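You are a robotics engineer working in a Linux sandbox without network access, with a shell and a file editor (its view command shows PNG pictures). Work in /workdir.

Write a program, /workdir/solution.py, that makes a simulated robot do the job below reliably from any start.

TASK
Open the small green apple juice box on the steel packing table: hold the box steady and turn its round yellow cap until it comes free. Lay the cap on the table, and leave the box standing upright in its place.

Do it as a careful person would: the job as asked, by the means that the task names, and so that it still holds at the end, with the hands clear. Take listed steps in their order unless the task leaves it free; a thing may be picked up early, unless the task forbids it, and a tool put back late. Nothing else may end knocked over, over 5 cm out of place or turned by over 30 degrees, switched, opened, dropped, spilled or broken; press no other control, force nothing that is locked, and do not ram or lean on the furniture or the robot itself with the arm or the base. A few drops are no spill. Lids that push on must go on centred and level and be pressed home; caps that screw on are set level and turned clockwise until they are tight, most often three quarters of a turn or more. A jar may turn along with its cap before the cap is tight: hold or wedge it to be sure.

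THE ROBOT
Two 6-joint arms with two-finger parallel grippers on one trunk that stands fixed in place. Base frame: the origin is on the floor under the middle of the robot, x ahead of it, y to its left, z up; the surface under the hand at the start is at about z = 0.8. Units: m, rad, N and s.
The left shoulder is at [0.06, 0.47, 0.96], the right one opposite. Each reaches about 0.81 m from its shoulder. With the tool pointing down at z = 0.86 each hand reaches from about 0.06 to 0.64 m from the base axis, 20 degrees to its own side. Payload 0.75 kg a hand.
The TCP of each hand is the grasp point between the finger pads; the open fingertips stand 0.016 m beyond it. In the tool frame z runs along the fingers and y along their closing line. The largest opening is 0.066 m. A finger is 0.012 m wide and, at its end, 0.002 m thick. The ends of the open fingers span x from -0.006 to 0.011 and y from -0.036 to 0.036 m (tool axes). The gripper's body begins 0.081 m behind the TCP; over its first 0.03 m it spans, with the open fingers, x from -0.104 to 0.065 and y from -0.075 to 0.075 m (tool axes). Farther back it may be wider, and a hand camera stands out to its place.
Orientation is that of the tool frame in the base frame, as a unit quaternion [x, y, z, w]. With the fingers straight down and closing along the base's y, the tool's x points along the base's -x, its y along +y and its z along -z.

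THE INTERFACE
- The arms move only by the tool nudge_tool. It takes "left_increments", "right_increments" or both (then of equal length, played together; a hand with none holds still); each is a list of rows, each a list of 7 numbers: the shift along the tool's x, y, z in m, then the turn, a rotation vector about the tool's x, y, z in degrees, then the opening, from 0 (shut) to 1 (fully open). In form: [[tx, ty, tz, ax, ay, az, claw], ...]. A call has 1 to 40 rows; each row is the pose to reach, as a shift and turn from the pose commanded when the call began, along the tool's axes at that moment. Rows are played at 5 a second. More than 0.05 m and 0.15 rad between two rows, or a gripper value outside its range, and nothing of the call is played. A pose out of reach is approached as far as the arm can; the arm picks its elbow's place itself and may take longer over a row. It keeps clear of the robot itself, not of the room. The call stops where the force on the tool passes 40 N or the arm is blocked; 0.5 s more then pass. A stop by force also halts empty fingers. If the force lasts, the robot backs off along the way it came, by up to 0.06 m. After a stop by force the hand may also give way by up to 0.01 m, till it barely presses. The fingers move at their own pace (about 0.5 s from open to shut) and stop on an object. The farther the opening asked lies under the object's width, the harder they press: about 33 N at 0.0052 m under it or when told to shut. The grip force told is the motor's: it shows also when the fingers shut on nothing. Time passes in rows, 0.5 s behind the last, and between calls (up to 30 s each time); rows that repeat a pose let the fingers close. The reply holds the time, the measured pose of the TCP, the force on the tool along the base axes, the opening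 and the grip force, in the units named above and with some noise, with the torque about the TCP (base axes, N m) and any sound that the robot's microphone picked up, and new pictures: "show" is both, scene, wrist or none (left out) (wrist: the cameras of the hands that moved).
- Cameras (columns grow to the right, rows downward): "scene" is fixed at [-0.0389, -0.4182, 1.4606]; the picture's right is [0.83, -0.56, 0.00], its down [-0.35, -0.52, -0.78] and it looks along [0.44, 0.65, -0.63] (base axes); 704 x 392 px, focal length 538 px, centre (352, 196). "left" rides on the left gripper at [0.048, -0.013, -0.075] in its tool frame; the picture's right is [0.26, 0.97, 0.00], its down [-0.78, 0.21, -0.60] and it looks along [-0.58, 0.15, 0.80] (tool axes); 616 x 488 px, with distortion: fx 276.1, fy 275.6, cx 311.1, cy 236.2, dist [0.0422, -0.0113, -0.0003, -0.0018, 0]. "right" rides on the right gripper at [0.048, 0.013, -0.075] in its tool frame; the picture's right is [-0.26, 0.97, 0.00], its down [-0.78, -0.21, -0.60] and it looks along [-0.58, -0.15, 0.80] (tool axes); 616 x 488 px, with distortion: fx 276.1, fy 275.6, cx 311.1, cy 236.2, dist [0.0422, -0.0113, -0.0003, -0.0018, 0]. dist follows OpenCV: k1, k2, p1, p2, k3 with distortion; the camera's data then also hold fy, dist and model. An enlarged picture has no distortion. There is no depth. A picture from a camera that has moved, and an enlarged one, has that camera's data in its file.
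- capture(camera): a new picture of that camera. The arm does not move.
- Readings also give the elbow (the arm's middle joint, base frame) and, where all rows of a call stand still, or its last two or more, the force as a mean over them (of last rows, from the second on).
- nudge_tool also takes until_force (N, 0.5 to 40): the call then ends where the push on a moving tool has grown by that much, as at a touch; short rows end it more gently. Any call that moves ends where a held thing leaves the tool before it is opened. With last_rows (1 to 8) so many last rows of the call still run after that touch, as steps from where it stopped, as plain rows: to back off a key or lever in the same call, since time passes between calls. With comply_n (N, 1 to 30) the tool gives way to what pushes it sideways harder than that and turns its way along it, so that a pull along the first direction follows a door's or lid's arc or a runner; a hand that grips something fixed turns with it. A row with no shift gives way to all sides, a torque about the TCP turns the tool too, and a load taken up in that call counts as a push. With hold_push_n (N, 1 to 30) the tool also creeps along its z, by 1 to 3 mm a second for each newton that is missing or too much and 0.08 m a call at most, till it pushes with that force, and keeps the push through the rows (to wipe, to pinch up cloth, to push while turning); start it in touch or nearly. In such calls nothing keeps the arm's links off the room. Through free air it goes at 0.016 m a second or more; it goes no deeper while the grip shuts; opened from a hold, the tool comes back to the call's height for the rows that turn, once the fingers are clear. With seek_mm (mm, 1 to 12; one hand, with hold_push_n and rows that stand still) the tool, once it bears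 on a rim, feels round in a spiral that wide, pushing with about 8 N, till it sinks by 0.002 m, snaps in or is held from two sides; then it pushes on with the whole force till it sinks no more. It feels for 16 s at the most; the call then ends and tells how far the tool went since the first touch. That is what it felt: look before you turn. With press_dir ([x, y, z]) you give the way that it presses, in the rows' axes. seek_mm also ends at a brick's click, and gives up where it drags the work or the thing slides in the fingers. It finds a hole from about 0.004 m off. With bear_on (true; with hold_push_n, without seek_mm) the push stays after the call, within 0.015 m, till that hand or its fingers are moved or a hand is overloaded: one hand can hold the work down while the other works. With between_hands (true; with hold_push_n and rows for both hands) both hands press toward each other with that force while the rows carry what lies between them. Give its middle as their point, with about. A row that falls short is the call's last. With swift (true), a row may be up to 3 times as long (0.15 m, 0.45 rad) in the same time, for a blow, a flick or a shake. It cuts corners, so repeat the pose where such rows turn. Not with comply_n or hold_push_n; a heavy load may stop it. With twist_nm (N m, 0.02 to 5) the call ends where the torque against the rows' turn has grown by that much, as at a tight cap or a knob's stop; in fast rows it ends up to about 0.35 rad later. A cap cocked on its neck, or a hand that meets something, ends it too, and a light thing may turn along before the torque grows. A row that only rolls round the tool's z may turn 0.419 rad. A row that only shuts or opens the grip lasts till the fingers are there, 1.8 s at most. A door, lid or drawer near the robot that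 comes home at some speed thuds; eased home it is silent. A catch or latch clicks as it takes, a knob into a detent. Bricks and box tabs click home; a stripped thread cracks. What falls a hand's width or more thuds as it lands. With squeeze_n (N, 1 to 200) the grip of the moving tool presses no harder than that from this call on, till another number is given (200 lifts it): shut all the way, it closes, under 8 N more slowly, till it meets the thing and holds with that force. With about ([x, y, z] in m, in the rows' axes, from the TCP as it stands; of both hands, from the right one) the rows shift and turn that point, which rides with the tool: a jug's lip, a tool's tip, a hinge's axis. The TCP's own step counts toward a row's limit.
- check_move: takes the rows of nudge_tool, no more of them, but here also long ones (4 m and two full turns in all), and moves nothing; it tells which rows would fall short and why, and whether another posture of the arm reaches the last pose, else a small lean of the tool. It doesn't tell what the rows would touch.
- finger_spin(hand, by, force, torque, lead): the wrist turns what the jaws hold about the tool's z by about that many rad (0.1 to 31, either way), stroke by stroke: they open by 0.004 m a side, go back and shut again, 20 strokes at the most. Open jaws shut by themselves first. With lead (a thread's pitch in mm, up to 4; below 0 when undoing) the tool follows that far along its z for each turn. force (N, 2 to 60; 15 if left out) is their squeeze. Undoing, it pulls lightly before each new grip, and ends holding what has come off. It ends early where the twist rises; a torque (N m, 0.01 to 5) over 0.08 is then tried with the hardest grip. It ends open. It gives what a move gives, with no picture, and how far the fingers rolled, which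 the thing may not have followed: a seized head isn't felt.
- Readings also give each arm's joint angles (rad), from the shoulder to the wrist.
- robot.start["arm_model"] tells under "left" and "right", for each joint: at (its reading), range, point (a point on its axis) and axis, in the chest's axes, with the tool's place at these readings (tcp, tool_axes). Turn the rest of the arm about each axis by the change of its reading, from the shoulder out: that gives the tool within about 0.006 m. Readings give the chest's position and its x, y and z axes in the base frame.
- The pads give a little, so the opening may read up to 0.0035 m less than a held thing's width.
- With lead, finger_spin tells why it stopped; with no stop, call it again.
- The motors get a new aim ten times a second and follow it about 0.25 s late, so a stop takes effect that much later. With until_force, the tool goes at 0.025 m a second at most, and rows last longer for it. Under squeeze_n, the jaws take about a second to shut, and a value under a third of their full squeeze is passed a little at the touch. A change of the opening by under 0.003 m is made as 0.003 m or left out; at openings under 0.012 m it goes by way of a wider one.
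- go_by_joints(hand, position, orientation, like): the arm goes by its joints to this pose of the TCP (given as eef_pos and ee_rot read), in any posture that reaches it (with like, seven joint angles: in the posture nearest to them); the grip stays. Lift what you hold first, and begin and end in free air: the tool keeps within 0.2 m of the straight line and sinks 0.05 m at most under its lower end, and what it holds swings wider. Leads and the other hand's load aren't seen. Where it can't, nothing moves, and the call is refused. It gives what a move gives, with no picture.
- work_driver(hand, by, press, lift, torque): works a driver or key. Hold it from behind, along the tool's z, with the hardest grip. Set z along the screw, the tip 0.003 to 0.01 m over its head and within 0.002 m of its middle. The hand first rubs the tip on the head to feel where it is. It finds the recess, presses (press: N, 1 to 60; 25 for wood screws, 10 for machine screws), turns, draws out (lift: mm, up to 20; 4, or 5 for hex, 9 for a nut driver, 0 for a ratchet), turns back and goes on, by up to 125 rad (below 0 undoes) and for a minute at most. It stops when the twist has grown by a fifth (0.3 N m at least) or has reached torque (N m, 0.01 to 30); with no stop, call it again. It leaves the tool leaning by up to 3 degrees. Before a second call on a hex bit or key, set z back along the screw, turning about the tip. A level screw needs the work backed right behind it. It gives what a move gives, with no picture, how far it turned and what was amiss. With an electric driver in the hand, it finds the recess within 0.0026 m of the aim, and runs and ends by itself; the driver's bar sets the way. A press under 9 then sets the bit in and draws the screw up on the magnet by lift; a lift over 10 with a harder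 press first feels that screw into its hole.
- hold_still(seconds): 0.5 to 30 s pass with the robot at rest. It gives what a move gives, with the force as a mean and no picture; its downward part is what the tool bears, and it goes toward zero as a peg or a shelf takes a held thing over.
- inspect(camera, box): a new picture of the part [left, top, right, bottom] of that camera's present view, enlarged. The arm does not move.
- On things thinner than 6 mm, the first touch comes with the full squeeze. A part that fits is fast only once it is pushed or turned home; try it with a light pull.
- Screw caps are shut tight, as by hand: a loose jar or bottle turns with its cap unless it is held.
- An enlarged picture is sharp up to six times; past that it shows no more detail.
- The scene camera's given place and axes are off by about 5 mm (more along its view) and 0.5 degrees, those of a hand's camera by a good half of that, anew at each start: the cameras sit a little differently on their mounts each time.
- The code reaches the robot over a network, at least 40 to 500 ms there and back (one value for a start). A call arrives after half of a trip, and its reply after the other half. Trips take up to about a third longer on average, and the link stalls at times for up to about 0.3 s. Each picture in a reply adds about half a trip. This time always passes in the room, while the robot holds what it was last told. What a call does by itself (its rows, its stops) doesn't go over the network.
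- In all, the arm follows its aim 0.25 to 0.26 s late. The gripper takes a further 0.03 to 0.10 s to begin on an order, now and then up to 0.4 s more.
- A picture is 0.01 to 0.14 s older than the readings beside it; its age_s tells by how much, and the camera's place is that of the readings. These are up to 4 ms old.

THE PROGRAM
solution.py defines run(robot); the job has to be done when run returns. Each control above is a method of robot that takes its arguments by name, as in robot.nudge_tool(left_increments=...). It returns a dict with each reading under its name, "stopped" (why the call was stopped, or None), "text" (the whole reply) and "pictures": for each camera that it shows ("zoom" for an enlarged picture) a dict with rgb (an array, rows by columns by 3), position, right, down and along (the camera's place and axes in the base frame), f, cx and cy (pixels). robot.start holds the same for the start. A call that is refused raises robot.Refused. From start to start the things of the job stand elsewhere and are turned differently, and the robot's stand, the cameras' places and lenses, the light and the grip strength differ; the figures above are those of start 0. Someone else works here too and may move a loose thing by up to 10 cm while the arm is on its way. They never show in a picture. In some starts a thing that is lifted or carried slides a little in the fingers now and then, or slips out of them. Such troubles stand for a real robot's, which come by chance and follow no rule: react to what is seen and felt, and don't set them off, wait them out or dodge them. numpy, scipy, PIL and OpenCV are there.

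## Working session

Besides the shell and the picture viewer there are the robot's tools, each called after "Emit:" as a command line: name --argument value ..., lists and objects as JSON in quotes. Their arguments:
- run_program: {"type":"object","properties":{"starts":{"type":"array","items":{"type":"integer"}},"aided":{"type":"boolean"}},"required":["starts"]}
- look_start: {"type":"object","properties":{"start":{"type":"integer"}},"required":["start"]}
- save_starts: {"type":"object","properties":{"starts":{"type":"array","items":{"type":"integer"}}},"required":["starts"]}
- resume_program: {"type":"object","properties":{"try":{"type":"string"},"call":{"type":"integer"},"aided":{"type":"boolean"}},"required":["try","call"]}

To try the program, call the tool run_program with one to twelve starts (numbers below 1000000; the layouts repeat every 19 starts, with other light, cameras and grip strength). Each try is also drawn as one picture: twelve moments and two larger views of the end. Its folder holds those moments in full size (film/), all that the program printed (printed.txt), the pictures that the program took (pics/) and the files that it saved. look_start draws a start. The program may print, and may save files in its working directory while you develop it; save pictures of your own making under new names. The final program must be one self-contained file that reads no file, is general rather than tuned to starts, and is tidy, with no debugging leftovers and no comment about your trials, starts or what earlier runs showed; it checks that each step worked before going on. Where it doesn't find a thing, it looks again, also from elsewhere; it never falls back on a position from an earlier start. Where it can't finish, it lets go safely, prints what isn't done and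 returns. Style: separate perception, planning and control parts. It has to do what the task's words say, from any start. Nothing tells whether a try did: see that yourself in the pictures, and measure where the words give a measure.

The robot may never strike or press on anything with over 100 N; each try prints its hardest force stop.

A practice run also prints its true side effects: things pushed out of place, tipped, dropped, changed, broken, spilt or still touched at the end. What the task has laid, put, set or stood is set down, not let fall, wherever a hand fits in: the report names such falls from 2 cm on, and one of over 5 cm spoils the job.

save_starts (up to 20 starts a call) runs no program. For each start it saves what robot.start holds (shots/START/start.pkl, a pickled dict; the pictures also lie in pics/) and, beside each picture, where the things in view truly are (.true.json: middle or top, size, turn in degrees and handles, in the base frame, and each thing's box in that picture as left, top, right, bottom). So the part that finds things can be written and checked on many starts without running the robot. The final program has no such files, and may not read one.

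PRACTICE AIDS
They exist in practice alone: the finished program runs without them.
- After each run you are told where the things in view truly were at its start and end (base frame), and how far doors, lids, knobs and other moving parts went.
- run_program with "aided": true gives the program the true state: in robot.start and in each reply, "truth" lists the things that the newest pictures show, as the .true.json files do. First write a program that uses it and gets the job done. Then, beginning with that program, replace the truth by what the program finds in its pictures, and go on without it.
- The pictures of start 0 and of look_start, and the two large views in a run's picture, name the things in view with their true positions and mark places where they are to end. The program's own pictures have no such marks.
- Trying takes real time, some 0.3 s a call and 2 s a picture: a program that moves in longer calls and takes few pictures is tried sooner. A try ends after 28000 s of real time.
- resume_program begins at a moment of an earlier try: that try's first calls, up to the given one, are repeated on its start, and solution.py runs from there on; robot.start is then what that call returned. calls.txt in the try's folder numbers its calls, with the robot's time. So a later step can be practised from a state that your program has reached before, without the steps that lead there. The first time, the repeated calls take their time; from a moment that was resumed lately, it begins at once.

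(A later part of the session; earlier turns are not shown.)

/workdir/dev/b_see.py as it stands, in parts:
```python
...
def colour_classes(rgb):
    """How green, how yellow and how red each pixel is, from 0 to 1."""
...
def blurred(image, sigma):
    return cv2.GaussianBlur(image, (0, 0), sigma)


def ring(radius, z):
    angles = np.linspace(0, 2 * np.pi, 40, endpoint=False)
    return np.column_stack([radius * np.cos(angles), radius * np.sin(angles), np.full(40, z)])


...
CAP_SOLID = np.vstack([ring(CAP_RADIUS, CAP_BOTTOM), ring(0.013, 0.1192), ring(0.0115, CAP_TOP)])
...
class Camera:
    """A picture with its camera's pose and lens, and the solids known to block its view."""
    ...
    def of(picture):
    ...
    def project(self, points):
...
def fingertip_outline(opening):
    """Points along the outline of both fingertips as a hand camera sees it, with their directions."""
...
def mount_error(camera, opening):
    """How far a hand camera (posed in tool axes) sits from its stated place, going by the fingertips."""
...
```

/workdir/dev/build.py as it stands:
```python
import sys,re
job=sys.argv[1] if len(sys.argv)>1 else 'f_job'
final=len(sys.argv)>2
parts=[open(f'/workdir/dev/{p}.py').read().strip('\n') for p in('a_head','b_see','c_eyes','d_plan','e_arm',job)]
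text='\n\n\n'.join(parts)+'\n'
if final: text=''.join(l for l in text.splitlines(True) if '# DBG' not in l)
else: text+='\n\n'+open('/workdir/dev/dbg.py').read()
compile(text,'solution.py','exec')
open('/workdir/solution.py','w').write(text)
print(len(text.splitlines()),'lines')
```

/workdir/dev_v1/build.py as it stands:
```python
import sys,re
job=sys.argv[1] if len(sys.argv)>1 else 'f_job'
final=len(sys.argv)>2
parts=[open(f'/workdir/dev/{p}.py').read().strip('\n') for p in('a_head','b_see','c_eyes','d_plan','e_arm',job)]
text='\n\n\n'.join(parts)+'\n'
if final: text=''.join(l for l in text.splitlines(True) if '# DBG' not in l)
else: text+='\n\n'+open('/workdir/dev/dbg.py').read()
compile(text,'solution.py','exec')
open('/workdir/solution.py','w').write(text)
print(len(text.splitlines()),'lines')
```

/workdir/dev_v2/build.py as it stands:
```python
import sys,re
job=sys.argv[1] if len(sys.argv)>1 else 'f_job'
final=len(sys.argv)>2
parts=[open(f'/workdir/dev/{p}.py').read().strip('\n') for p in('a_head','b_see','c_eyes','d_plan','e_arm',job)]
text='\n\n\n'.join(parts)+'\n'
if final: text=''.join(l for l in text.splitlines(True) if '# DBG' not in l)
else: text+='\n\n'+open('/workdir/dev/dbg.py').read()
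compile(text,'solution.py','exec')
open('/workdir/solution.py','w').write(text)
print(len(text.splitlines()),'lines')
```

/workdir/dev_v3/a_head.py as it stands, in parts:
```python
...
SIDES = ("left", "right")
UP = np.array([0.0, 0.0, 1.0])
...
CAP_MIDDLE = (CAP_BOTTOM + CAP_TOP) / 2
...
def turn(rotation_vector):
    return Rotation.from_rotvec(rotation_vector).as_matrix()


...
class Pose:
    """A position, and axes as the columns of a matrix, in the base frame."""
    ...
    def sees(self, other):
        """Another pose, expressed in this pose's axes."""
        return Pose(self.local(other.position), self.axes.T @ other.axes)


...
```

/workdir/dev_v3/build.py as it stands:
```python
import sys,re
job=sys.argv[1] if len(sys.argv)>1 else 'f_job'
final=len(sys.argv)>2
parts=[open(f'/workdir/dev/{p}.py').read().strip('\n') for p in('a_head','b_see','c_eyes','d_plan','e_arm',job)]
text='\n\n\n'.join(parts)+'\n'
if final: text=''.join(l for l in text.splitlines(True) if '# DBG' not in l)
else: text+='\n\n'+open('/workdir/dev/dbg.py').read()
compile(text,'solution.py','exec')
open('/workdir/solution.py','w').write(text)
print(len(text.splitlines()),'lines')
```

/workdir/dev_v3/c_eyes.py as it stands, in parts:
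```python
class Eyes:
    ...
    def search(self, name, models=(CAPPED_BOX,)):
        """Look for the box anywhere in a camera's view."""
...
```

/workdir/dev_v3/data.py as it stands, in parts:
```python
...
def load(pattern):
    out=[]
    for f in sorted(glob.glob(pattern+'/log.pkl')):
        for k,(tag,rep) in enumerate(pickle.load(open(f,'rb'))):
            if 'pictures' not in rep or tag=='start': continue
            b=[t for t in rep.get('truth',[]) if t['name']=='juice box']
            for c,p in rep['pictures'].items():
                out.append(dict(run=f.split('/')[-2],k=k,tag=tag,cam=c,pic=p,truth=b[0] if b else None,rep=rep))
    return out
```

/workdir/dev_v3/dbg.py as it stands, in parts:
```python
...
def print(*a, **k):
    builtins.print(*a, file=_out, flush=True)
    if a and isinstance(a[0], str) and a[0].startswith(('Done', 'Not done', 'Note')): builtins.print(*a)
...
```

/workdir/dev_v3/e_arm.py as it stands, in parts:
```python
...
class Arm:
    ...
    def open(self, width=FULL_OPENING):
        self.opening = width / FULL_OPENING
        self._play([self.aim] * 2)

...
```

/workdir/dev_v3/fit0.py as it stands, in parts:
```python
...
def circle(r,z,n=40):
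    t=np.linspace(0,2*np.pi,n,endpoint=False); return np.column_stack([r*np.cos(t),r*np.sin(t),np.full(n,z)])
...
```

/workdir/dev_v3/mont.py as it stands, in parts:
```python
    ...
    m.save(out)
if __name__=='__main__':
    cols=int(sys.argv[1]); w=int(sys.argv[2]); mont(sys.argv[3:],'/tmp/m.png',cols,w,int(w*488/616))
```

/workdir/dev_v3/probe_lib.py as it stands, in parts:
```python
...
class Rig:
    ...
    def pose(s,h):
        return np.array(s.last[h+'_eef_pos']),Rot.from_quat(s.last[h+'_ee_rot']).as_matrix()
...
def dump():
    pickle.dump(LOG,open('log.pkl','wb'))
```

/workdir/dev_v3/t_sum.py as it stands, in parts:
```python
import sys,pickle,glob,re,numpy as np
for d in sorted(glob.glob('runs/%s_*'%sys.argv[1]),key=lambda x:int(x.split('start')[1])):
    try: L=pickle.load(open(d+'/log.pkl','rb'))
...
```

```bash
cd /workdir && ls runs/022_start5013/film runs/022_start5013; python3 - <<'EOF'
import cv2,numpy as np
d='runs/022_start5013/pics/'
ims=[cv2.imread(d+n+'.png') for n in('056_right','057_zoom','068_right','069_zoom')]
ims=[cv2.resize(i,(int(i.shape[1]*400/i.shape[0]),400)) for i in ims]
r1=np.hstack(ims[:2]);r2=np.hstack(ims[2:]);w=max(r1.shape[1],r2.shape[1])
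p=lambda r:np.pad(r,((0,0),(0,w-r.shape[1]),(0,0)))
cv2.imwrite('pics/m5013.png',np.vstack([p(r1),p(r2)]))
EOF
sed -n 1,75p runs/023_start250001/debug.txt | cut -c1-200
```

```text
runs/022_start5013:
calls.txt
film
film.png
pics
printed.txt
solution.py

runs/022_start5013/film:
00_0s.png
01_6s.png
02_17s.png
03_35s.png
04_54s.png
05_66s.png
06_86s.png
07_98s.png
08_111s.png
09_126s.png
10_135s.png
11_143s.png
      TRUTH juice box [0.39, -0.03, 0.859] yaw -54.0 tilt 0 lid [0.39, -0.03, 0.916] yaw -54.0 tilt 0
mount left [ 3.  -0.9 -0.8]
mount right [0. 0. 0.]
search scene capped True #2: mid [408.5 -14.3 880.1] yaw 127.3 lean [ 0. -0.] match 0.93 
Plan(holder='left', turner='right', heading=np.float64(-0.9198516916551789), shift=array([-0., -0., -0.]))
   #3 t4.1 go_by l n0  p[315.  108.5 975.5] F[  8.4 -10.3  -5.6] M[0.31, 0.18, -0.08] w65.9 g0 q6 -0.11 
search scene capped True #5: mid [408.5 -14.3 880.1] yaw 126.9 lean [ 0.1 -0. ] match 0.93 
   #6 t5.9 nudge l n3  p[312.6 108.6 932.1] F[ 0.3 -2.5  7.6] M[0.18, 0.21, 0.06] w65.9 g0 q6 -0.05 
track left #7: mid [402.6 -21.6 869.9] yaw 128.1 lean [1.6 0.1] match 0.95 moved [ -5.9  -7.3 -10.1] deg [-0.1  1.6  0.8]
   #8 t7.7 nudge l n4  p[344.   53.1 886. ] F[-3.8  7.   8.1] M[0.29, 0.25, 0.01] w65.9 g0 q6 -0.03 
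track left #9: mid [402.8 -22.3 870.7] yaw 126.7 lean [ 2.7 -1.7] match 0.92 moved [ 0.1 -0.7  0.9] deg [ 1.7  1.1 -1.4]
   #10 t9.1 nudge l n2  p[368.7  21.  867.9] F[-6.5  8.5  6.7] M[-0.03, -0.02, 0.1] w65.9 g0 q6 -0.01 
track left #11: mid [402.9 -23.1 870.6] yaw 125.2 lean [ 2.8 -1.8] match 0.87 moved [ 0.1 -0.8 -0.1] deg [ 0.   0.1 -1.5]
   #12 t10.8 nudge l n4  p[400.4 -17.8 861.6] F[-7.1  7.9  7.8] M[0.19, 0.15, 0.08] w65.9 g0 q6 0.02 
box in hand [ 0.2 -1.2  5.3]
   #13 t11.5 nudge l n1  p[400.7 -18.3 861.6] F[-2.6  4.9  0.6] M[-0.2, -0.14, -0.09] w65.9 g0 q6 0.02 
   #14 t13.7 nudge l n3 {'squeeze_n': 20} p[400.4 -18.4 861.8] F[-3.5  3.5  0. ] M[-0.17, -0.13, 0.11] w37.1 g19 q6 0.02 
      TRUTH juice box [0.391, -0.029, 0.859] yaw -54.0 tilt 1 lid [0.392, -0.028, 0.916] yaw -54.0 tilt 1
   #15 t14.9 nudge l n3  p[387.9 -37.1 861.5] F[-5.1 12.   7.1] M[-0.17, -0.32, -0.03] w37.1 g19 q6 -0.03 
      TRUTH juice box [0.379, -0.047, 0.859] yaw -54.0 tilt 0 lid [0.38, -0.047, 0.916] yaw -54.0 tilt 0
   #16 t15.7 nudge l n1  p[388.5 -39.6 861.1] F[-5.9 11.  13.4] M[0.21, 0.17, 0.0] w36.7 g19 q6 -0.02 
      TRUTH juice box [0.38, -0.05, 0.859] yaw -55.0 tilt 0 lid [0.38, -0.05, 0.916] yaw -55.0 tilt 0
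   #18 t17.0 nudge r n2  p[ 318.7 -154.5 1024.9] F[1.3 0.1 0.5] M[0.14, -0.06, 0.02] w46.0 g0 q6 0.88 
   #19 t19.2 nudge r n8  p[ 343.6  -96.8 1029.4] F[-13.2 -16.6  -8.1] M[0.25, -0.18, -0.03] w46.0 g0 q6 0.01 
track right #20: mid [353.9  23.  892.3] yaw 127.3 lean [-0.1 -0. ] match 0.00 moved [-39.5  57.2  12.3] deg [ 0.  -0.1  0. ]
   #21 t21.2 nudge r n5  p[ 390.  -114.3 1024.1] F[-15.3 -15.8  -8.9] M[0.18, -0.21, -0.03] w46.0 g0 q6 -0.69 
      TRUTH juice box [0.38, -0.05, 0.859] yaw -55.0 tilt 0 lid [0.38, -0.051, 0.916] yaw -55.0 tilt 0
track right #22: mid [330.8 -12.  884.6] yaw 127.3 lean [-0.1 -0.3] match 0.00 moved [-62.6  22.1   4.6] deg [ 0.3 -0.1 -0. ]
   #23 t24.1 nudge r n10  p[ 319.5  -57.1 1022.3] F[-10.6 -18.3  -7.9] M[-0.03, -0.09, 0.04] w46.0 g0 q6 0.68 
      TRUTH juice box [0.38, -0.051, 0.859] yaw -55.0 tilt 0 lid [0.38, -0.051, 0.916] yaw -55.0 tilt 0
track right #24: mid [398.   39.8 897.8] yaw 127.3 lean [-0.  -0.2] match 0.00 moved [ 4.7 73.9 17.8] deg [ 0.2 -0.  -0. ]
   #25 t26.0 nudge r n5  p[ 320.2 -152.7 1029.3] F[11.4 14.4  6.3] M[-0.17, 0.29, 0.03] w46.0 g0 q6 0.89 
   #26 t27.2 nudge r n2  p[ 320.1 -153.8 1029.6] F[12.2 14.3  5.1] M[-0.17, 0.3, 0.0] w65.9 g0 q6 0.89 
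   #27 t28.7 nudge l n4  p[397.6 -21.  861.3] F[ 4.1 -9.8 -5.2] M[-0.36, -0.2, 0.04] w36.7 g18 q6 0.02 
      TRUTH juice box [0.388, -0.032, 0.859] yaw -56.0 tilt 1 lid [0.389, -0.032, 0.916] yaw -56.0 tilt 1
   #28 t29.5 nudge l n1  p[397.9 -20.8 861.4] F[-4.8  8.7  7.1] M[0.39, 0.2, -0.03] w36.7 g18 q6 0.03 
      TRUTH juice box [0.389, -0.031, 0.859] yaw -56.0 tilt 1 lid [0.39, -0.031, 0.916] yaw -56.0 tilt 1
   #29 t31.1 nudge l n2  p[398.  -20.8 861.5] F[ 0.1  1.  -0.1] M[0.17, 0.01, 0.0] w65.9 g0 q6 0.03 
      TRUTH juice box [0.388, -0.032, 0.859] yaw -56.0 tilt 0 lid [0.388, -0.032, 0.916] yaw -56.0 tilt 0
   #30 t32.4 nudge l n4  p[369.9  23.3 868.8] F[  6.4  -7.7 -12.6] M[-0.27, -0.18, -0.12] w65.9 g0 q6 -0.01 
   #31 t33.6 nudge l n3  p[344.7  54.1 888.1] F[  6.8  -9.6 -10. ] M[0.3, 0.21, -0.13] w65.9 g0 q6 -0.03 
   #32 t35.4 nudge l n6  p[314.3 108.2 935.5] F[  6.9  -9.3 -10.3] M[-0.24, -0.23, -0.08] w65.9 g0 q6 -0.07 
   #33 t36.6 nudge l n3  p[314.9 109.6 991.4] F[  1.4  -0.5 -11.1] M[-0.18, -0.22, -0.08] w65.9 g0 q6 -0.11 
   #34 t39.6 go_by l n0  p[ 341.7   85.4 1017.5] F[-13.   16.1  -7.4] M[-0.34, -0.06, -0.07] w65.9 g0 q6 0.93 
search scene capped True #36: mid [406.8 -15.8 880. ] yaw 127.5 lean [ 0.1 -0.1] match 0.93 
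Plan(holder='left', turner='right', heading=np.float64(-0.916732906960922), shift=array([-0., -0., -0.]))
   #37 t43.5 go_by l n0  p[312.4 106.7 976.1] F[  9.  -10.6  -4.3] M[0.31, 0.14, -0.1] w65.9 g0 q6 -0.12 
search scene capped True #39: mid [407.  -16.1 880. ] yaw 125.0 lean [ 0. -0.] match 0.93 
   #40 t45.3 nudge l n3  p[311.4 105.8 933.9] F[ 1.5 -2.1  8.1] M[0.23, 0.22, 0.07] w65.9 g0 q6 -0.08 
track left #41: mid [400.6 -23.4 869.4] yaw 127.8 lean [ 1.9 -0.7] match 0.95 moved [ -6.1  -7.5 -10.6] deg [0.7 1.9 0.3]
   #42 t47.0 nudge l n4  p[342.2  50.7 886.3] F[-3.6  7.8  7.4] M[0.27, 0.2, -0.05] w65.9 g0 q6 -0.04 
track left #43: mid [402.8 -25.3 871.3] yaw 127.3 lean [ 2.8 -1.6] match 0.93 moved [ 2.2 -1.9  1.9] deg [ 0.9  1.  -0.5]
   #44 t48.3 nudge l n2  p[370.5  19.7 873.7] F[-6.1  8.   6.5] M[0.08, 0.06, 0.11] w65.9 g0 q6 -0.02 
track left #45: mid [403.1 -26.9 872.9] yaw 125.4 lean [ 2.2 -1. ] match 0.91 moved [ 0.3 -1.6  1.6] deg [-0.7 -0.6 -1.9]
   #46 t50.1 nudge l n4  p[401.8 -21.9 861.8] F[-6.9  8.   7.9] M[0.2, 0.16, 0.05] w65.9 g0 q6 0.01 
box in hand [-1.7 -2.1  4.2]
   #47 t50.9 nudge l n1  p[401.8 -21.8 861.2] F[-2.9  5.3  1.1] M[-0.17, -0.13, 0.01] w65.9 g0 q6 0.01 
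   #48 t53.1 nudge l n3 {'squeeze_n': 20} p[401.6 -22.2 861.3] F[-2.8  4.1 -1. ] M[-0.24, -0.17, 0.07] w36.7 g19 q6 0.01 
      TRUTH juice box [0.391, -0.03, 0.859] yaw -56.0 tilt 2 lid [0.392, -0.029, 0.916] yaw -56.0 tilt 2
   #49 t54.2 nudge l n3  p[387.6 -42.1 861. ] F[-5.  12.8  7. ] M[-0.17, -0.27, -0.07] w36.7 g19 q6 -0.04 
      TRUTH juice box [0.377, -0.05, 0.859] yaw -55.0 tilt 1 lid [0.378, -0.049, 0.916] yaw -55.0 tilt 1
   #50 t55.0 nudge l n1  p[387.9 -44.8 860.4] F[-6.1 10.9 12.7] M[0.3, 0.12, 0.11] w36.7 g18 q6 -0.04 
      TRUTH juice box [0.377, -0.052, 0.859] yaw -55.0 tilt 0 lid [0.378, -0.052, 0.916] yaw -55.0 tilt 0
   #52 t56.3 nudge r n2  p[ 319.7 -155.  1032.1] F[4.5 7.4 1.7] M[-0.15, 0.27, -0.02] w46.0 g0 q6 0.89 
      TRUTH juice box [0.377, -0.052, 0.859] yaw -55.0 tilt 0 lid [0.378, -0.053, 0.916] yaw -55.0 tilt 0
   #53 t58.4 nudge r n8  p[ 342.1  -99.4 1024.4] F[-12.2 -16.8  -8.3] M[0.28, -0.11, -0.04] w46.0 g0 q6 0.00 
      TRUTH juice box [0.378, -0.053, 0.859] yaw -55.0 tilt 0 lid [0.378, -0.053, 0.916] yaw -55.0 tilt 0
track right #54: mid [351.7  17.9 888. ] yaw 127.5 lean [-0.1  0. ] match 0.00 moved [-39.9  53.6   8. ] deg [-0.  -0.1 -0. ]
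   #55 t60.4 nudge r n5  p[ 390.4 -116.6 1024.5] F[-15.6 -16.   -8.8] M[0.19, -0.23, -0.06] w46.0 g0 q6 -0.70 
track right #56: mid [332.9 -12.  889.1] yaw 127.5 lean [ 0.3 -0.1] match 0.00 moved [-58.7  23.6   9.1] deg [ 0.1  0.3 -0. ]
   #57 t63.3 nudge r n10  p[ 313.3  -61.4 1020.5] F[-11.7 -19.5  -8.8] M[0.34, -0.13, 0.04] w46.0 g0 q6 0.69 
track right #58: mid [390.1  31.1 889. ] yaw 127.5 lean [-0.  -0.2] match 0.00 moved [-1.5 66.8  9. ] deg [ 0.2 -0.  -0. ]
   #59 t65.0 nudge r n4  p[ 321.4 -151.8 1025.8] F[11.1 15.   5.6] M[-0.24, 0.09, 0.03] w46.0 g0 q6 0.89 
   #60 t66.1 nudge r n2  p[ 322.  -152.8 1026.1] F[ 8.4 10.8  2.5] M[0.08, 0.04, 0.0] w65.9 g0 q6 0.89 
   #61 t67.5 nudge l n4  p[399.6 -24.6 860.9] F[  4.9 -11.3  -4.9] M[-0.38, -0.22, 0.04] w36.7 g19 q6 0.02 
```

View /workdir/pics/m5013.png

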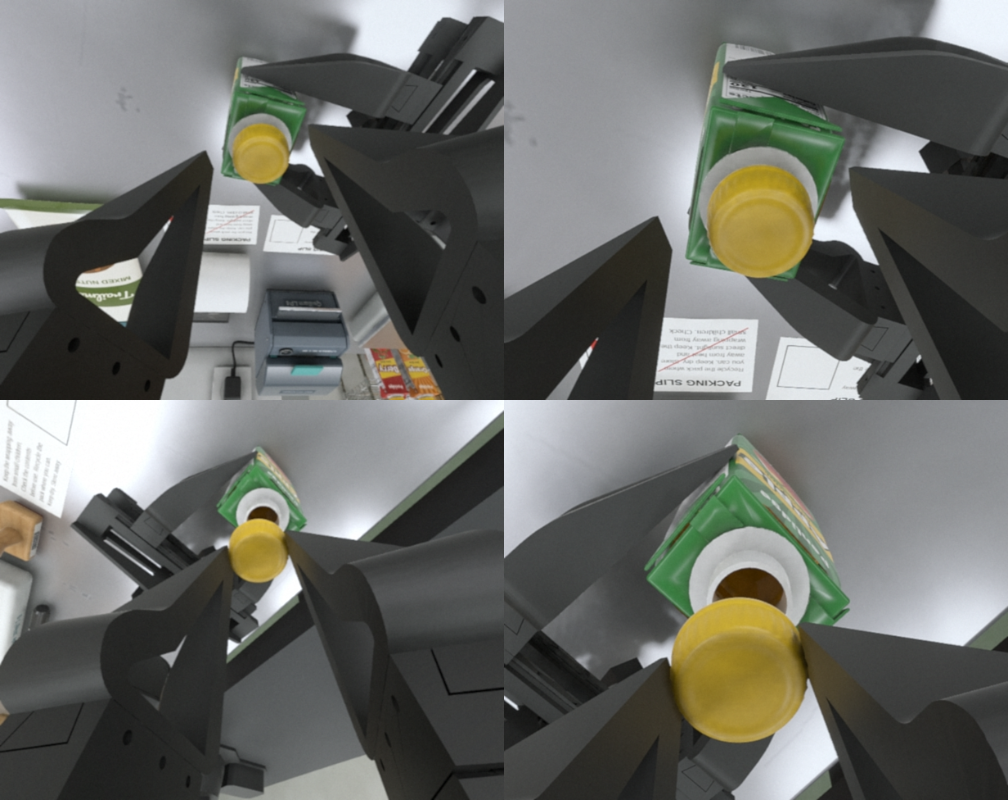

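```bash
cd /workdir && ls runs/023_start250001/pics | grep png | head -20 | tr '\n' ' '; python3 - <<'EOF'
import cv2,numpy as np,glob
d='runs/023_start250001/pics/'
r=sorted(glob.glob(d+'*_right.png'))[:3]+[d+'000_left.png']
ims=[cv2.imread(n) for n in r]
print(r,[i.shape for i in ims],[i.mean((0,1)) for i in ims])
cv2.imwrite('pics/m250001.png',np.vstack([np.hstack(ims[:2]),np.hstack(ims[2:])]))
EOF
```

```text
000_left.png 000_right.png 000_scene.png 001_scene.png 002_zoom.png 004_scene.png 005_zoom.png 007_left.png 009_left.png 011_left.png 018_right.png 022_right.png 025_right.png 027_right.png 041_scene.png 042_zoom.png 044_scene.png 045_zoom.png 047_left.png 049_left.png ['runs/023_start250001/pics/000_right.png', 'runs/023_start250001/pics/018_right.png', 'runs/023_start250001/pics/022_right.png', 'runs/023_start250001/pics/000_left.png'] [(488, 616, 3), (488, 616, 3), (488, 616, 3), (488, 616, 3)] [array([239.44776253, 243.14272741, 246.76100769]), array([238.87772115, 243.03588727, 247.20359405]), array([234.52357888, 239.39967333, 244.31465563]), array([89.10010046, 94.34627821, 96.31935278])]
```

View /workdir/pics/m250001.png

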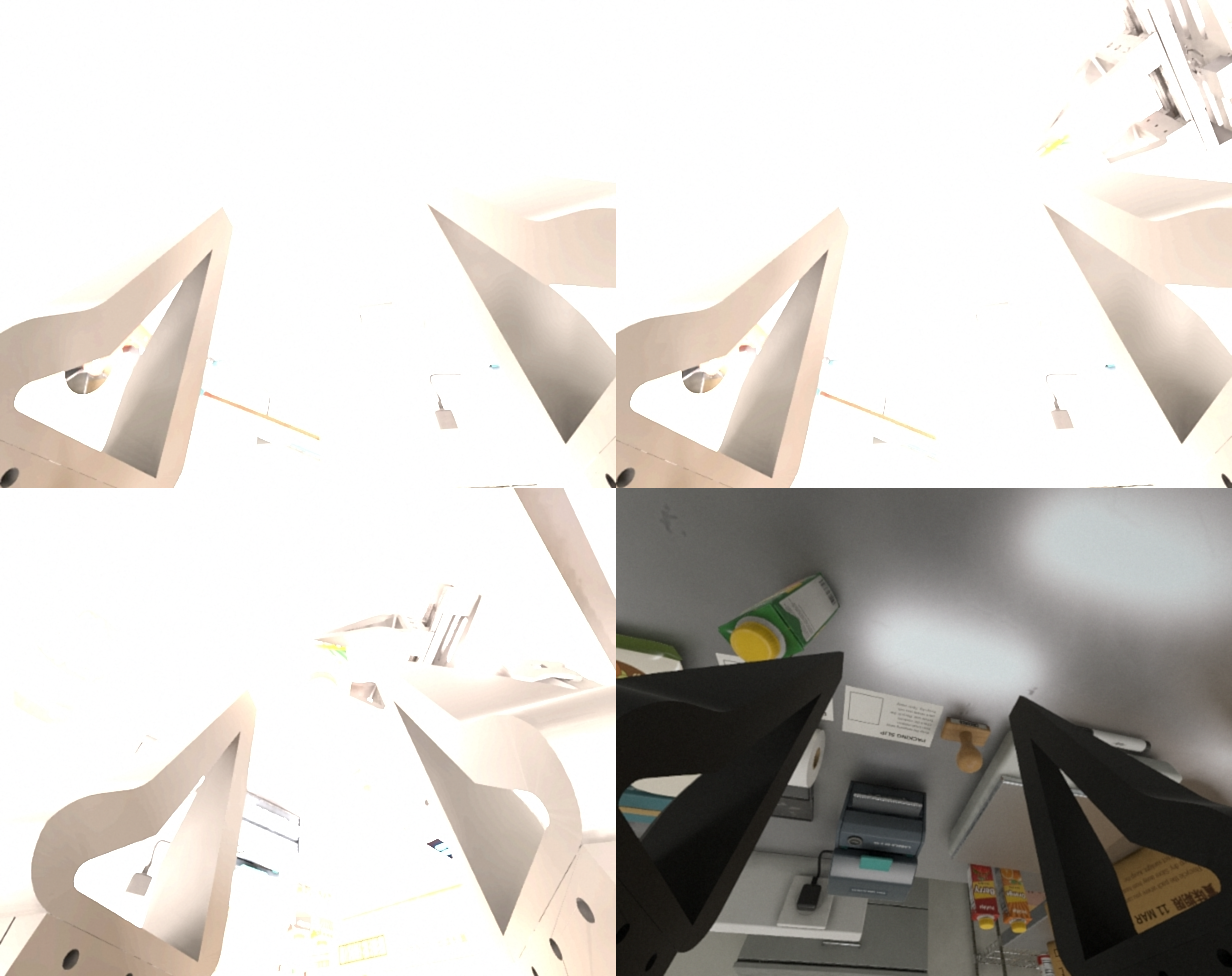

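```bash
cd /workdir && cat > solution.py <<'EOF'
def run(robot):
    print(robot.start["text"][:900])
    robot.capture(camera="right")
    robot.capture(camera="scene")
EOF
```

```text
(no output)
```

Emit:
resume_program --try "runs/022_start5013" --call 58 --aided true

```text
start 5013: the program ran to its end; ended at 89 s after 2 calls; force stops 0; side effects: juice/cap on the floor; juice is still touched; picture: runs/024_start5013/film.png
truly, at the start (base frame, m): juice box middle [0.333, -0.132, 0.859], turned 176.0 degrees; lid middle [0.333, -0.132, 0.916], turned 176.0 degrees; rubber stamp middle [0.51, 0.07, 0.839], turned -90.0 degrees; tare key middle [0.517, 0.17, 0.841], slid to -0.0 (shut 0.0, open 0.002); packing slip middle [0.52, -0.03, 0.8], turned -90.0 degrees; marker pen middle [0.472, 0.25, 0.809], turned -90.0 degrees; nut bag middle [0.6, -0.33, 0.815]; void slip middle [0.51, -0.17, 0.8], its own corners [[0.468, -0.11, 0.8], [0.477, -0.235, 0.8], [0.552, -0.23, 0.8], [0.543, -0.105, 0.8]], 100% lying open; label roll middle [0.58, -0.15, 0.838], turned -90.0 degrees; print key middle [0.677, -0.045, 0.89], slid to -0.0 (shut 0.0, open 0.002); tape gun roll middle [0.575, -0.64, 0.888], turned to -0.0 degrees (shut 0.0, open 360.0)
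truly, at the end (base frame, m): juice box middle [0.334, -0.134, 0.859], turned 174.0 degrees; void slip middle [0.51, -0.17, 0.8], its own corners [[0.468, -0.11, 0.8], [0.477, -0.235, 0.8], [0.552, -0.23, 0.8], [0.543, -0.105, 0.8]], 100% lying open; nut bag middle [0.6, -0.33, 0.815]; packing slip middle [0.52, -0.03, 0.8], turned -90.0 degrees; label roll middle [0.58, -0.15, 0.838], turned -90.0 degrees; rubber stamp middle [0.51, 0.07, 0.839], turned -90.0 degrees; ink pad middle [0.715, -0.185, 0.808], turned -90.0 degrees; print key middle [0.677, -0.045, 0.89], slid to -0.0 (shut 0.0, open 0.002); tare key middle [0.517, 0.17, 0.841], slid to -0.0 (shut 0.0, open 0.002); tape gun roller middle [0.518, -0.64, 0.812], turned to 0.0 degrees (shut 0.0, open 360.0); label printer middle [0.727, -0.01, 0.844], turned -90.0 degrees; tape gun roll middle [0.575, -0.64, 0.888], turned to -0.0 degrees (shut 0.0, open 360.0); marker pen middle [0.472, 0.25, 0.809], turned -90.0 degrees; sealer arm middle [0.78, -0.428, 0.917], turned to -22.0 degrees (shut -22.0, open 1.0); sealer timer dial middle [0.731, -0.535, 0.813], turned to 30.0 degrees (shut -90.0, open 90.0); tape gun middle [0.616, -0.64, 0.85], turned 0.0 degrees
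truly, parts that move: tare key slides from 0 (shut) to 2 (open) mm: -0 at the start, -0 to -0 on the way, -0 at the end; print key slides from 0 (shut) to 2 (open) mm: -0 at the start, -0 to -0 on the way, -0 at the end; tape gun roll turns from 0 (shut) to 360 (open) degrees: -0 at the start, -0 to -0 on the way, -0 at the end; printer lid turns from 0 (shut) to 100 (open) degrees: -0 at the start, -0 to -0 on the way, -0 at the end; tape gun roller turns from 0 (shut) to 360 (open) degrees: 0 at the start, 0 to 0 on the way, 0 at the end; sealer arm turns from -22 (shut) to 1 (open) degrees: -22 at the start, -22 to -22 on the way, -22 at the end; sealer timer dial turns from -90 (shut) to 90 (open) degrees: 30 at the start, 30 to 30 on the way, 30 at the end
time: 88.2
left_eef_pos: [0.3369, -0.1268, 0.8979]
left_ee_rot: [-0.526, -0.483, 0.548, -0.436]
left_wrist_force: [-0.8, 0.4, 0.9]
left_moment: [0.3, -0.09, 0.17]
left_gripper_width: 0.0462
left_grip_force: 18.5
left_joint angles: [0.915, 0.918, 0.0, 1.351, -1.037, -1.002, 0.791]
left_elbow: [0.2281, 0.252, 1.0951]
right_eef_pos: [0.3923, -0.2841, 0.84]
right_ee_rot: [-0.254, 0.967, -0.003, 0.002]
right_wrist_force: [-2.5, -1.8, -1.1]
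right_moment: [0.17, -0.11, -0.04]
right_gripper_width: 0.0
right_grip_force: 22.6
right_joint angles: [0.513, 0.305, 0.0, 1.944, -0.009, 0.89, 0.005]
right_elbow: [0.188, -0.3981, 1.2281]
right joints allow a turn about the tool's z of: [2.967, -2.967]
chest position: [-0.0001, -0.0001, 0.9599]
chest axes: [[1.0, 0.0, 0.0], [0.0, 1.0, 0.0], [0.0, 0.0, 1.0]]
stopped in row 6 (right hand): the held thing left the tool; the commanded pose is now the measured
```

Emit:
save_starts --starts '[600001,600002,600003,600004,600005,600006,600007,600008,600009,600010,600011,600012,600013,600014,600015,600016,600017,600018,600019,600020]'

```text
shots/600001: start.pkl, pics/000_scene.true.json, pics/000_right.true.json, pics/000_left.true.json
shots/600002: start.pkl, pics/000_scene.true.json, pics/000_right.true.json, pics/000_left.true.json
shots/600003: start.pkl, pics/000_scene.true.json, pics/000_right.true.json, pics/000_left.true.json
shots/600004: start.pkl, pics/000_scene.true.json, pics/000_right.true.json, pics/000_left.true.json
shots/600005: start.pkl, pics/000_scene.true.json, pics/000_right.true.json, pics/000_left.true.json
shots/600006: start.pkl, pics/000_scene.true.json, pics/000_right.true.json, pics/000_left.true.json
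shots/600007: start.pkl, pics/000_scene.true.json, pics/000_right.true.json, pics/000_left.true.json
shots/600008: start.pkl, pics/000_scene.true.json, pics/000_right.true.json, pics/000_left.true.json
shots/600009: start.pkl, pics/000_scene.true.json, pics/000_right.true.json, pics/000_left.true.json
shots/600010: start.pkl, pics/000_scene.true.json, pics/000_right.true.json, pics/000_left.true.json
shots/600011: start.pkl, pics/000_scene.true.json, pics/000_right.true.json, pics/000_left.true.json
shots/600012: start.pkl, pics/000_scene.true.json, pics/000_right.true.json, pics/000_left.true.json
shots/600013: start.pkl, pics/000_scene.true.json, pics/000_right.true.json, pics/000_left.true.json
shots/600014: start.pkl, pics/000_scene.true.json, pics/000_right.true.json, pics/000_left.true.json
shots/600015: start.pkl, pics/000_scene.true.json, pics/000_right.true.json, pics/000_left.true.json
shots/600016: start.pkl, pics/000_scene.true.json, pics/000_right.true.json, pics/000_left.true.json
shots/600017: start.pkl, pics/000_scene.true.json, pics/000_right.true.json, pics/000_left.true.json
shots/600018: start.pkl, pics/000_scene.true.json, pics/000_right.true.json, pics/000_left.true.json
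shots/600019: start.pkl, pics/000_scene.true.json, pics/000_right.true.json, pics/000_left.true.json
shots/600020: start.pkl, pics/000_scene.true.json, pics/000_right.true.json, pics/000_left.true.json
```

```bash
cd /workdir && cat > solution.py <<'EOF'
import pickle, numpy as np
def run(robot):
    out=[]
    for k in range(6):
        r=robot.hold_still(seconds=0.5) if k else robot.start
        p=robot.inspect(camera="right", box=[240,110,400,260])
        t=[x for x in p.get('truth',[]) if x['name']=='lid']
        print(r['time'], r['right_eef_pos'], r['right_gripper_width'], r['right_grip_force'], t and (t[0]['centre'], t[0].get('yaw'), t[0].get('tilt')))
        out.append((r,p))
    pickle.dump(out,open('probe.pkl','wb'))
EOF
```

```text
(no output)
```

Emit:
resume_program --try "runs/022_start5013" --call 57 --aided true

```text
start 5013: the program ran to its end; ended at 96 s after 11 calls; force stops 0; side effects: juice is still touched; juice/cap is still touched; picture: runs/026_start5013/film.png
truly, at the start (base frame, m): juice box middle [0.333, -0.132, 0.859], turned 176.0 degrees; lid middle [0.333, -0.132, 0.916], turned 176.0 degrees; rubber stamp middle [0.51, 0.07, 0.839], turned -90.0 degrees; tare key middle [0.517, 0.17, 0.841], slid to -0.0 (shut 0.0, open 0.002); packing slip middle [0.52, -0.03, 0.8], turned -90.0 degrees; marker pen middle [0.472, 0.25, 0.809], turned -90.0 degrees; nut bag middle [0.6, -0.33, 0.815]; void slip middle [0.51, -0.17, 0.8], its own corners [[0.468, -0.11, 0.8], [0.477, -0.235, 0.8], [0.552, -0.23, 0.8], [0.543, -0.105, 0.8]], 100% lying open; label roll middle [0.58, -0.15, 0.838], turned -90.0 degrees; print key middle [0.677, -0.045, 0.89], slid to -0.0 (shut 0.0, open 0.002); tape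 gun roll middle [0.575, -0.64, 0.888], turned to -0.0 degrees (shut 0.0, open 360.0)
truly, at the end (base frame, m): juice box middle [0.334, -0.134, 0.859], turned 174.0 degrees; lid middle [0.385, -0.28, 0.952], turned 52.0 degrees; void slip middle [0.51, -0.17, 0.8], its own corners [[0.468, -0.11, 0.8], [0.477, -0.235, 0.8], [0.552, -0.23, 0.8], [0.543, -0.105, 0.8]], 100% lying open; packing slip middle [0.52, -0.03, 0.8], turned -90.0 degrees; label roll middle [0.58, -0.15, 0.838], turned -90.0 degrees; nut bag middle [0.6, -0.33, 0.815]; rubber stamp middle [0.51, 0.07, 0.839], turned -90.0 degrees; print key middle [0.677, -0.045, 0.89], slid to -0.0 (shut 0.0, open 0.002); tare key middle [0.517, 0.17, 0.841], slid to -0.0 (shut 0.0, open 0.002); ink pad middle [0.715, -0.185, 0.808], turned -90.0 degrees; label printer middle [0.727, -0.01, 0.844], turned -90.0 degrees; marker pen middle [0.472, 0.25, 0.809], turned -90.0 degrees; tape gun roll middle [0.575, -0.64, 0.888], turned to -0.0 degrees (shut 0.0, open 360.0); tape gun roller middle [0.518, -0.64, 0.812], turned to 0.0 degrees (shut 0.0, open 360.0); sealer arm middle [0.78, -0.428, 0.917], turned to -22.0 degrees (shut -22.0, open 1.0); label roll middle [0.762, -0.01, 0.847], turned -90.0 degrees
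truly, parts that move: tare key slides from 0 (shut) to 2 (open) mm: -0 at the start, -0 to -0 on the way, -0 at the end; print key slides from 0 (shut) to 2 (open) mm: -0 at the start, -0 to -0 on the way, -0 at the end; tape gun roll turns from 0 (shut) to 360 (open) degrees: -0 at the start, -0 to -0 on the way, -0 at the end; printer lid turns from 0 (shut) to 100 (open) degrees: -0 at the start, -0 to -0 on the way, -0 at the end; tape gun roller turns from 0 (shut) to 360 (open) degrees: 0 at the start, 0 to 0 on the way, 0 at the end; sealer arm turns from -22 (shut) to 1 (open) degrees: -22 at the start, -22 to -22 on the way, -22 at the end
85.5 [0.3915, -0.2788, 0.9673] 0.0259 31.8 ([0.386, -0.279, 0.952], 52.0, 6)
87.4 [0.3913, -0.2793, 0.9672] 0.0259 32.1 ([0.386, -0.279, 0.952], 52.0, 6)
89.4 [0.3912, -0.2796, 0.9674] 0.0259 32.1 ([0.386, -0.279, 0.952], 52.0, 6)
91.2 [0.391, -0.2798, 0.9674] 0.0259 32.2 ([0.385, -0.279, 0.952], 52.0, 6)
93.0 [0.3909, -0.2799, 0.9674] 0.0259 31.6 ([0.385, -0.279, 0.952], 52.0, 6)
94.9 [0.3908, -0.2801, 0.9675] 0.0259 31.6 ([0.385, -0.28, 0.952], 52.0, 6)
```

```bash
cd /workdir && cat > dev/t_expo.py <<'EOF'
import glob,cv2,numpy as np,re
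rows={}
for d in glob.glob('shots/*/pics')+glob.glob('runs/*/pics'):
    s=int(re.search(r'(\d+)/pics',d).group(1))
    ims=[cv2.imread(f'{d}/000_{n}.png') for n in('scene','left','right')]
    if any(i is None for i in ims) or s in rows: continue
    rows[s]=[(int(i.mean()),int(100*(i.min(2)>245).mean())) for i in ims]
print(len(rows),'starts')
for k,n in enumerate(('scene','left','right')):
    o=sorted(rows,key=lambda s:rows[s][k][0])
    print(n,'darkest',[(s,rows[s][k]) for s in o[:3]],'brightest',[(s,rows[s][k]) for s in o[-6:]])
EOF
python3 dev/t_expo.py
```

```text
99 starts
scene darkest [(3, (92, 0)), (5014, (98, 0)), (0, (102, 0))] brightest [(5004, (149, 2)), (600008, (150, 1)), (2019, (151, 1)), (112, (155, 11)), (2017, (157, 3)), (2015, (159, 8))]
left darkest [(250001, (93, 0)), (600001, (99, 0)), (105, (99, 0))] brightest [(600015, (135, 9)), (102, (135, 6)), (600010, (136, 12)), (2022, (137, 5)), (101, (142, 10)), (5001, (148, 12))]
right darkest [(112, (89, 0)), (3042, (95, 0)), (2014, (101, 0))] brightest [(3004, (145, 11)), (68642, (148, 12)), (770013, (149, 10)), (102, (161, 13)), (5004, (172, 24)), (250001, (243, 77))][ WARN:0@3.900] global loadsave.cpp:275 findDecoder imread_('runs/024_start5013/pics/000_scene.png'): can't open/read file: check file path/integrity
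[ WARN:0@3.900] global loadsave.cpp:275 findDecoder imread_('runs/024_start5013/pics/000_left.png'): can't open/read file: check file path/integrity
[ WARN:0@3.900] global loadsave.cpp:275 findDecoder imread_('runs/024_start5013/pics/000_right.png'): can't open/read file: check file path/integrity
[ WARN:0@7.805] global loadsave.cpp:275 findDecoder imread_('runs/026_start5013/pics/000_scene.png'): can't open/read file: check file path/integrity
[ WARN:0@7.805] global loadsave.cpp:275 findDecoder imread_('runs/026_start5013/pics/000_left.png'): can't open/read file: check file path/integrity
[ WARN:0@7.805] global loadsave.cpp:275 findDecoder imread_('runs/026_start5013/pics/000_right.png'): can't open/read file: check file path/integrity
```

```bash
cd /workdir && python3 dev/build.py >/dev/null && cp solution.py /tmp/sol_dev.py && python3 dev/build.py f_job final && cp solution.py dev/sol.py && cat > dev/t_held.py <<'EOF'
import sys,glob,pickle,re,numpy as np,cv2
sys.path.insert(0,'dev')
from sol import *
from scipy.optimize import least_squares
np.set_printoptions(precision=1,suppress=True)
def tool_of(r,s): return Pose(np.array(r[s+'_eef_pos']),Rotation.from_quat(r[s+'_ee_rot']).as_matrix())
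def fit(start,rep,pic,s):
    c0=Camera.of(start['pictures'][s]); c0=replace(c0,pose=tool_of(start,s).sees(c0.pose))
    m=mount_error(c0,start[s+'_gripper_width'])
    c=Camera.of(pic); loc=tool_of(rep,s).sees(c.pose)
    # camera place in the tool from the start picture
    c=replace(c,pose=Pose(c0.pose.position+m,loc.axes))
    y=colour_classes(blurred(c.rgb,.7))[...,1]>.5
    y=cv2.morphologyEx(y.astype(np.uint8),cv2.MORPH_OPEN,np.ones((9,9)))
    n,l=cv2.connectedComponents(y); u=c.project(np.array([0.002,0,0.012])).astype(int); k=l[u[1],u[0]]
    if k==0: return None,c
    o=cv2.findContours((l==k).astype(np.uint8),cv2.RETR_EXTERNAL,cv2.CHAIN_APPROX_NONE)[0][0][:,0]
    D=ring(1,0)[:,:2]; ext=(o@D.T).max(0)+.5
    S=(CAP_SOLID-CAP_MIDDLE*UP)*[1,1,-1]
    f=lambda p:(c.project(S@turn([p[3],p[4],0]).T+p[:3])@D.T).max(0)-ext
    r=least_squares(lambda p:np.r_[f(p),p[3:]*30,p[1]*1e3*1],[0.002,0,.013,0,0],loss='soft_l1',x_scale=[1e-3]*3+[.05]*2)
    return np.r_[r.x[:3]*1e3,np.degrees(r.x[3:]),np.abs(f(r.x)).mean()],c
if __name__=='__main__':
  for d in sum([sorted(glob.glob('runs/%s_*'%a)) for a in sys.argv[1:]],[]):
    try: L=pickle.load(open(d+'/log.pkl','rb'))
    except Exception: continue
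    last=L[0][2]
    for n,k,r in L:
        if 'left_eef_pos' in r: last=r
        s=k.get('camera')
        if n=='inspect' and s in SIDES and .02<last[s+'_gripper_width']<.03:
            print(d[5:],s[0],fit(L[0][2],last,r['pictures']['zoom'],s)[0],last[s+'_gripper_width'])
EOF
OMP_NUM_THREADS=1 timeout 500 python3 dev/t_held.py 017 019 020 023; python3 - <<'EOF'
import sys; sys.path.insert(0,'dev')
from t_held import *
st=pickle.load(open('runs/023_start5013/log.pkl','rb'))[0][2]
for r,p in pickle.load(open('runs/026_start5013/probe.pkl','rb'))[::5]: print('failed try', fit(st,r,p['pictures']['zoom'],'right')[0])
EOF
```

```text
1276 lines
017_start2013 r [10.2  3.6 -4.6 11.2 31.9  7.1] 0.0262
017_start2014 r [ 0.8 -0.5 12.9 -3.4 -1.1  0.7] 0.0262
017_start2015 r [ 2.4  0.6  7.6 -3.4 12.9  2.4] 0.026
017_start2016 l [ 3.6 -0.9  7.   0.8 17.8  3.2] 0.0261
017_start2017 l [ 2.6  0.1 11.7  6.3  4.5  1.7] 0.0263
017_start2018 l [ 3.5 -0.7  8.7  2.3 10.8  2.8] 0.0258
017_start2019 l [ 2.8 -1.4  5.6  2.4 19.1  4.5] 0.0263
017_start2020 l [ 9.3 -3.5 -0.7 -1.3  6.   7.5] 0.0263
017_start2021 r [ 6.7  1.   4.6 -5.4  6.2  5. ] 0.0262
017_start2022 l [ 2.1  0.1 10.   7.5  5.7  2.4] 0.0263
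017_start2023 r [ 3.2 -0.6 12.7 -6.2  3.1  1.3] 0.0262
017_start2024 l [ 7.4 -2.2 -0.4 11.1 30.3  6.1] 0.0259
019_start3004 l [-0.8  1.  14.9 -1.   1.6  2.8] 0.0258
019_start3019 l [ 3.3 -0.9  6.9 -1.3 18.9  3.8] 0.0262
019_start3020 r [ 4.4  0.7  4.1 -0.8 21.   2.7] 0.0262
019_start3023 l [2.5 0.4 9.5 1.6 1.5 0.6] 0.026
019_start3038 l [ 1.1  0.4 13.1  2.6 -0.3  0.9] 0.0262
019_start3039 r [ 9.7  3.9 -5.1 11.6 32.7  6.9] 0.0262
019_start3042 l [ 8.6 -3.6 -4.9 13.9 32.8  6.7] 0.026
019_start3057 l [ 3.8 -0.5  9.4  2.7 15.9  3.7] 0.026
019_start3058 r [11.8  1.4 -8.1  3.6 41.   9. ] 0.0263
019_start3061 l [ 5.5 -2.5  1.3  5.4 28.2  5.7] 0.026
019_start3080 l [ 4.5 -1.2  1.4  3.1 22.1  3.6] 0.0259
019_start3099 l [ 4.8 -0.9  6.2  1.4 17.   3.5] 0.026
020_start14 r [  6.8   2.2   3.  -13.2  15.5   4.5] 0.0261
020_start2 l [ 2.6 -0.  11.6  3.7  1.4  0.8] 0.026
020_start5 r [ 3.5 -0.2  9.6 -7.6  4.3  2. ] 0.026
023_start5013 r [ 4.   1.1  5.4  2.9 21.   3.3] 0.0262
failed try [ 2.7 -0.9 17.9 -9.4  1.   3.8]
failed try [ 2.4 -0.6 18.  -9.4  0.7  3.9]
```

```bash
cd /workdir && python3 - <<'EOF'
import sys; sys.path.insert(0,'dev')
from t_held import *
ims=[]
def add(st,r,pic,s,tag):
    p,c=fit(st,r,pic,s); im=c.rgb.copy()
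    S=(CAP_SOLID-CAP_MIDDLE*UP)*[1,1,-1]+[0.001,0,0.0135]
    cv2.polylines(im,[cv2.convexHull(c.project(S).astype(np.int32))],True,(255,0,255),1)
    pts,_=fingertip_outline(r[s+'_gripper_width'])
    for u in c.project(pts).astype(int): cv2.circle(im,tuple(map(int,u)),1,(0,255,255),-1)
    u=c.project(np.array([0.001,0,0.0135])); h=abs(c.project(np.array([0.001,0.026,0.0135]))-u).max()
    M=np.array([[165/h,0,165-u[0]*165/h],[0,165/h,165-u[1]*165/h]]); im=cv2.warpAffine(im,M,(330,330))
    cv2.putText(im,tag,(2,14),0,.5,(255,0,255),1); ims.append(im)
st=pickle.load(open('runs/023_start5013/log.pkl','rb'))[0][2]
r,p=pickle.load(open('runs/026_start5013/probe.pkl','rb'))[0]; add(st,r,p['pictures']['zoom'],'right','failed 5013')
for d in ['023_start5013','017_start2013','017_start2014','017_start2016','017_start2020','017_start2023','019_start3004','019_start3039','019_start3058','019_start3080','020_start14']:
    L=pickle.load(open('runs/'+d+'/log.pkl','rb'))
    for n,k,r in L:
        if 'left_eef_pos' in r: last=r
        s=k.get('camera')
        if n=='inspect' and s in SIDES and .02<last[s+'_gripper_width']<.03: add(L[0][2],last,r['pictures']['zoom'],s,d)
cv2.imwrite('pics/held.png',np.vstack([np.hstack(ims[i:i+4]) for i in (0,4,8)])[...,::-1])
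EOF
```

```text
(no output)
```

View /workdir/pics/held.png

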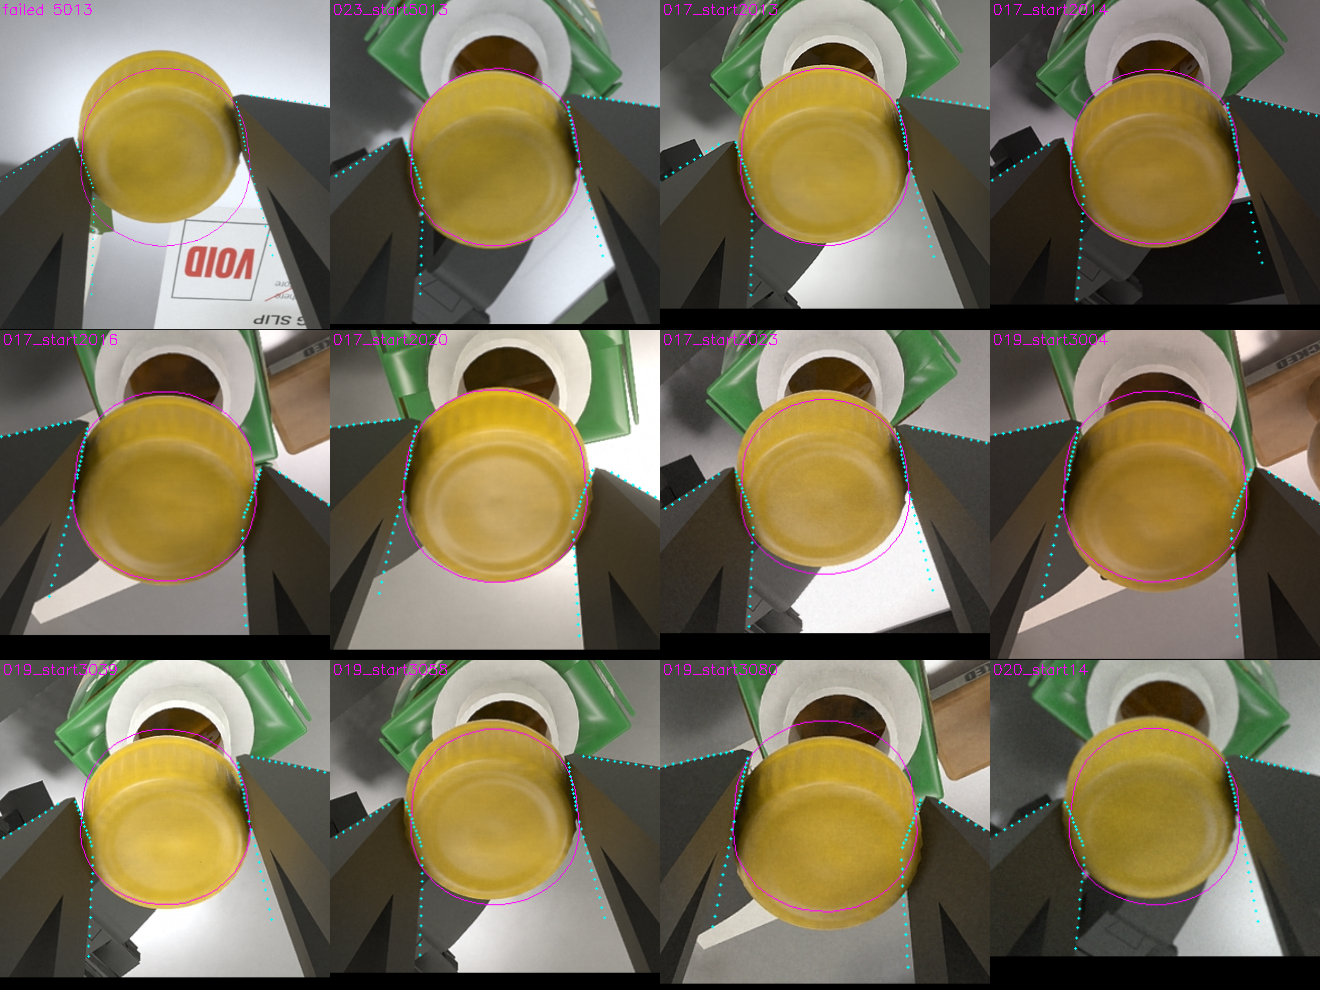

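```bash
cd /workdir && cat > solution.py <<'EOF'
import pickle, numpy as np
def run(robot):
    r=robot.start
    p=robot.inspect(camera="right", box=[240,110,400,260])
    t=[(x['centre'], x.get('tilt')) for x in p.get('truth',[]) if x['name']=='lid']
    print(r['time'], r['right_eef_pos'], r['right_wrist_force'], r['right_gripper_width'], r['right_grip_force'], t, r['left_eef_pos'])
    pickle.dump([(r,p)],open('probe.pkl','wb'))
EOF
```

```text
(no output)
```

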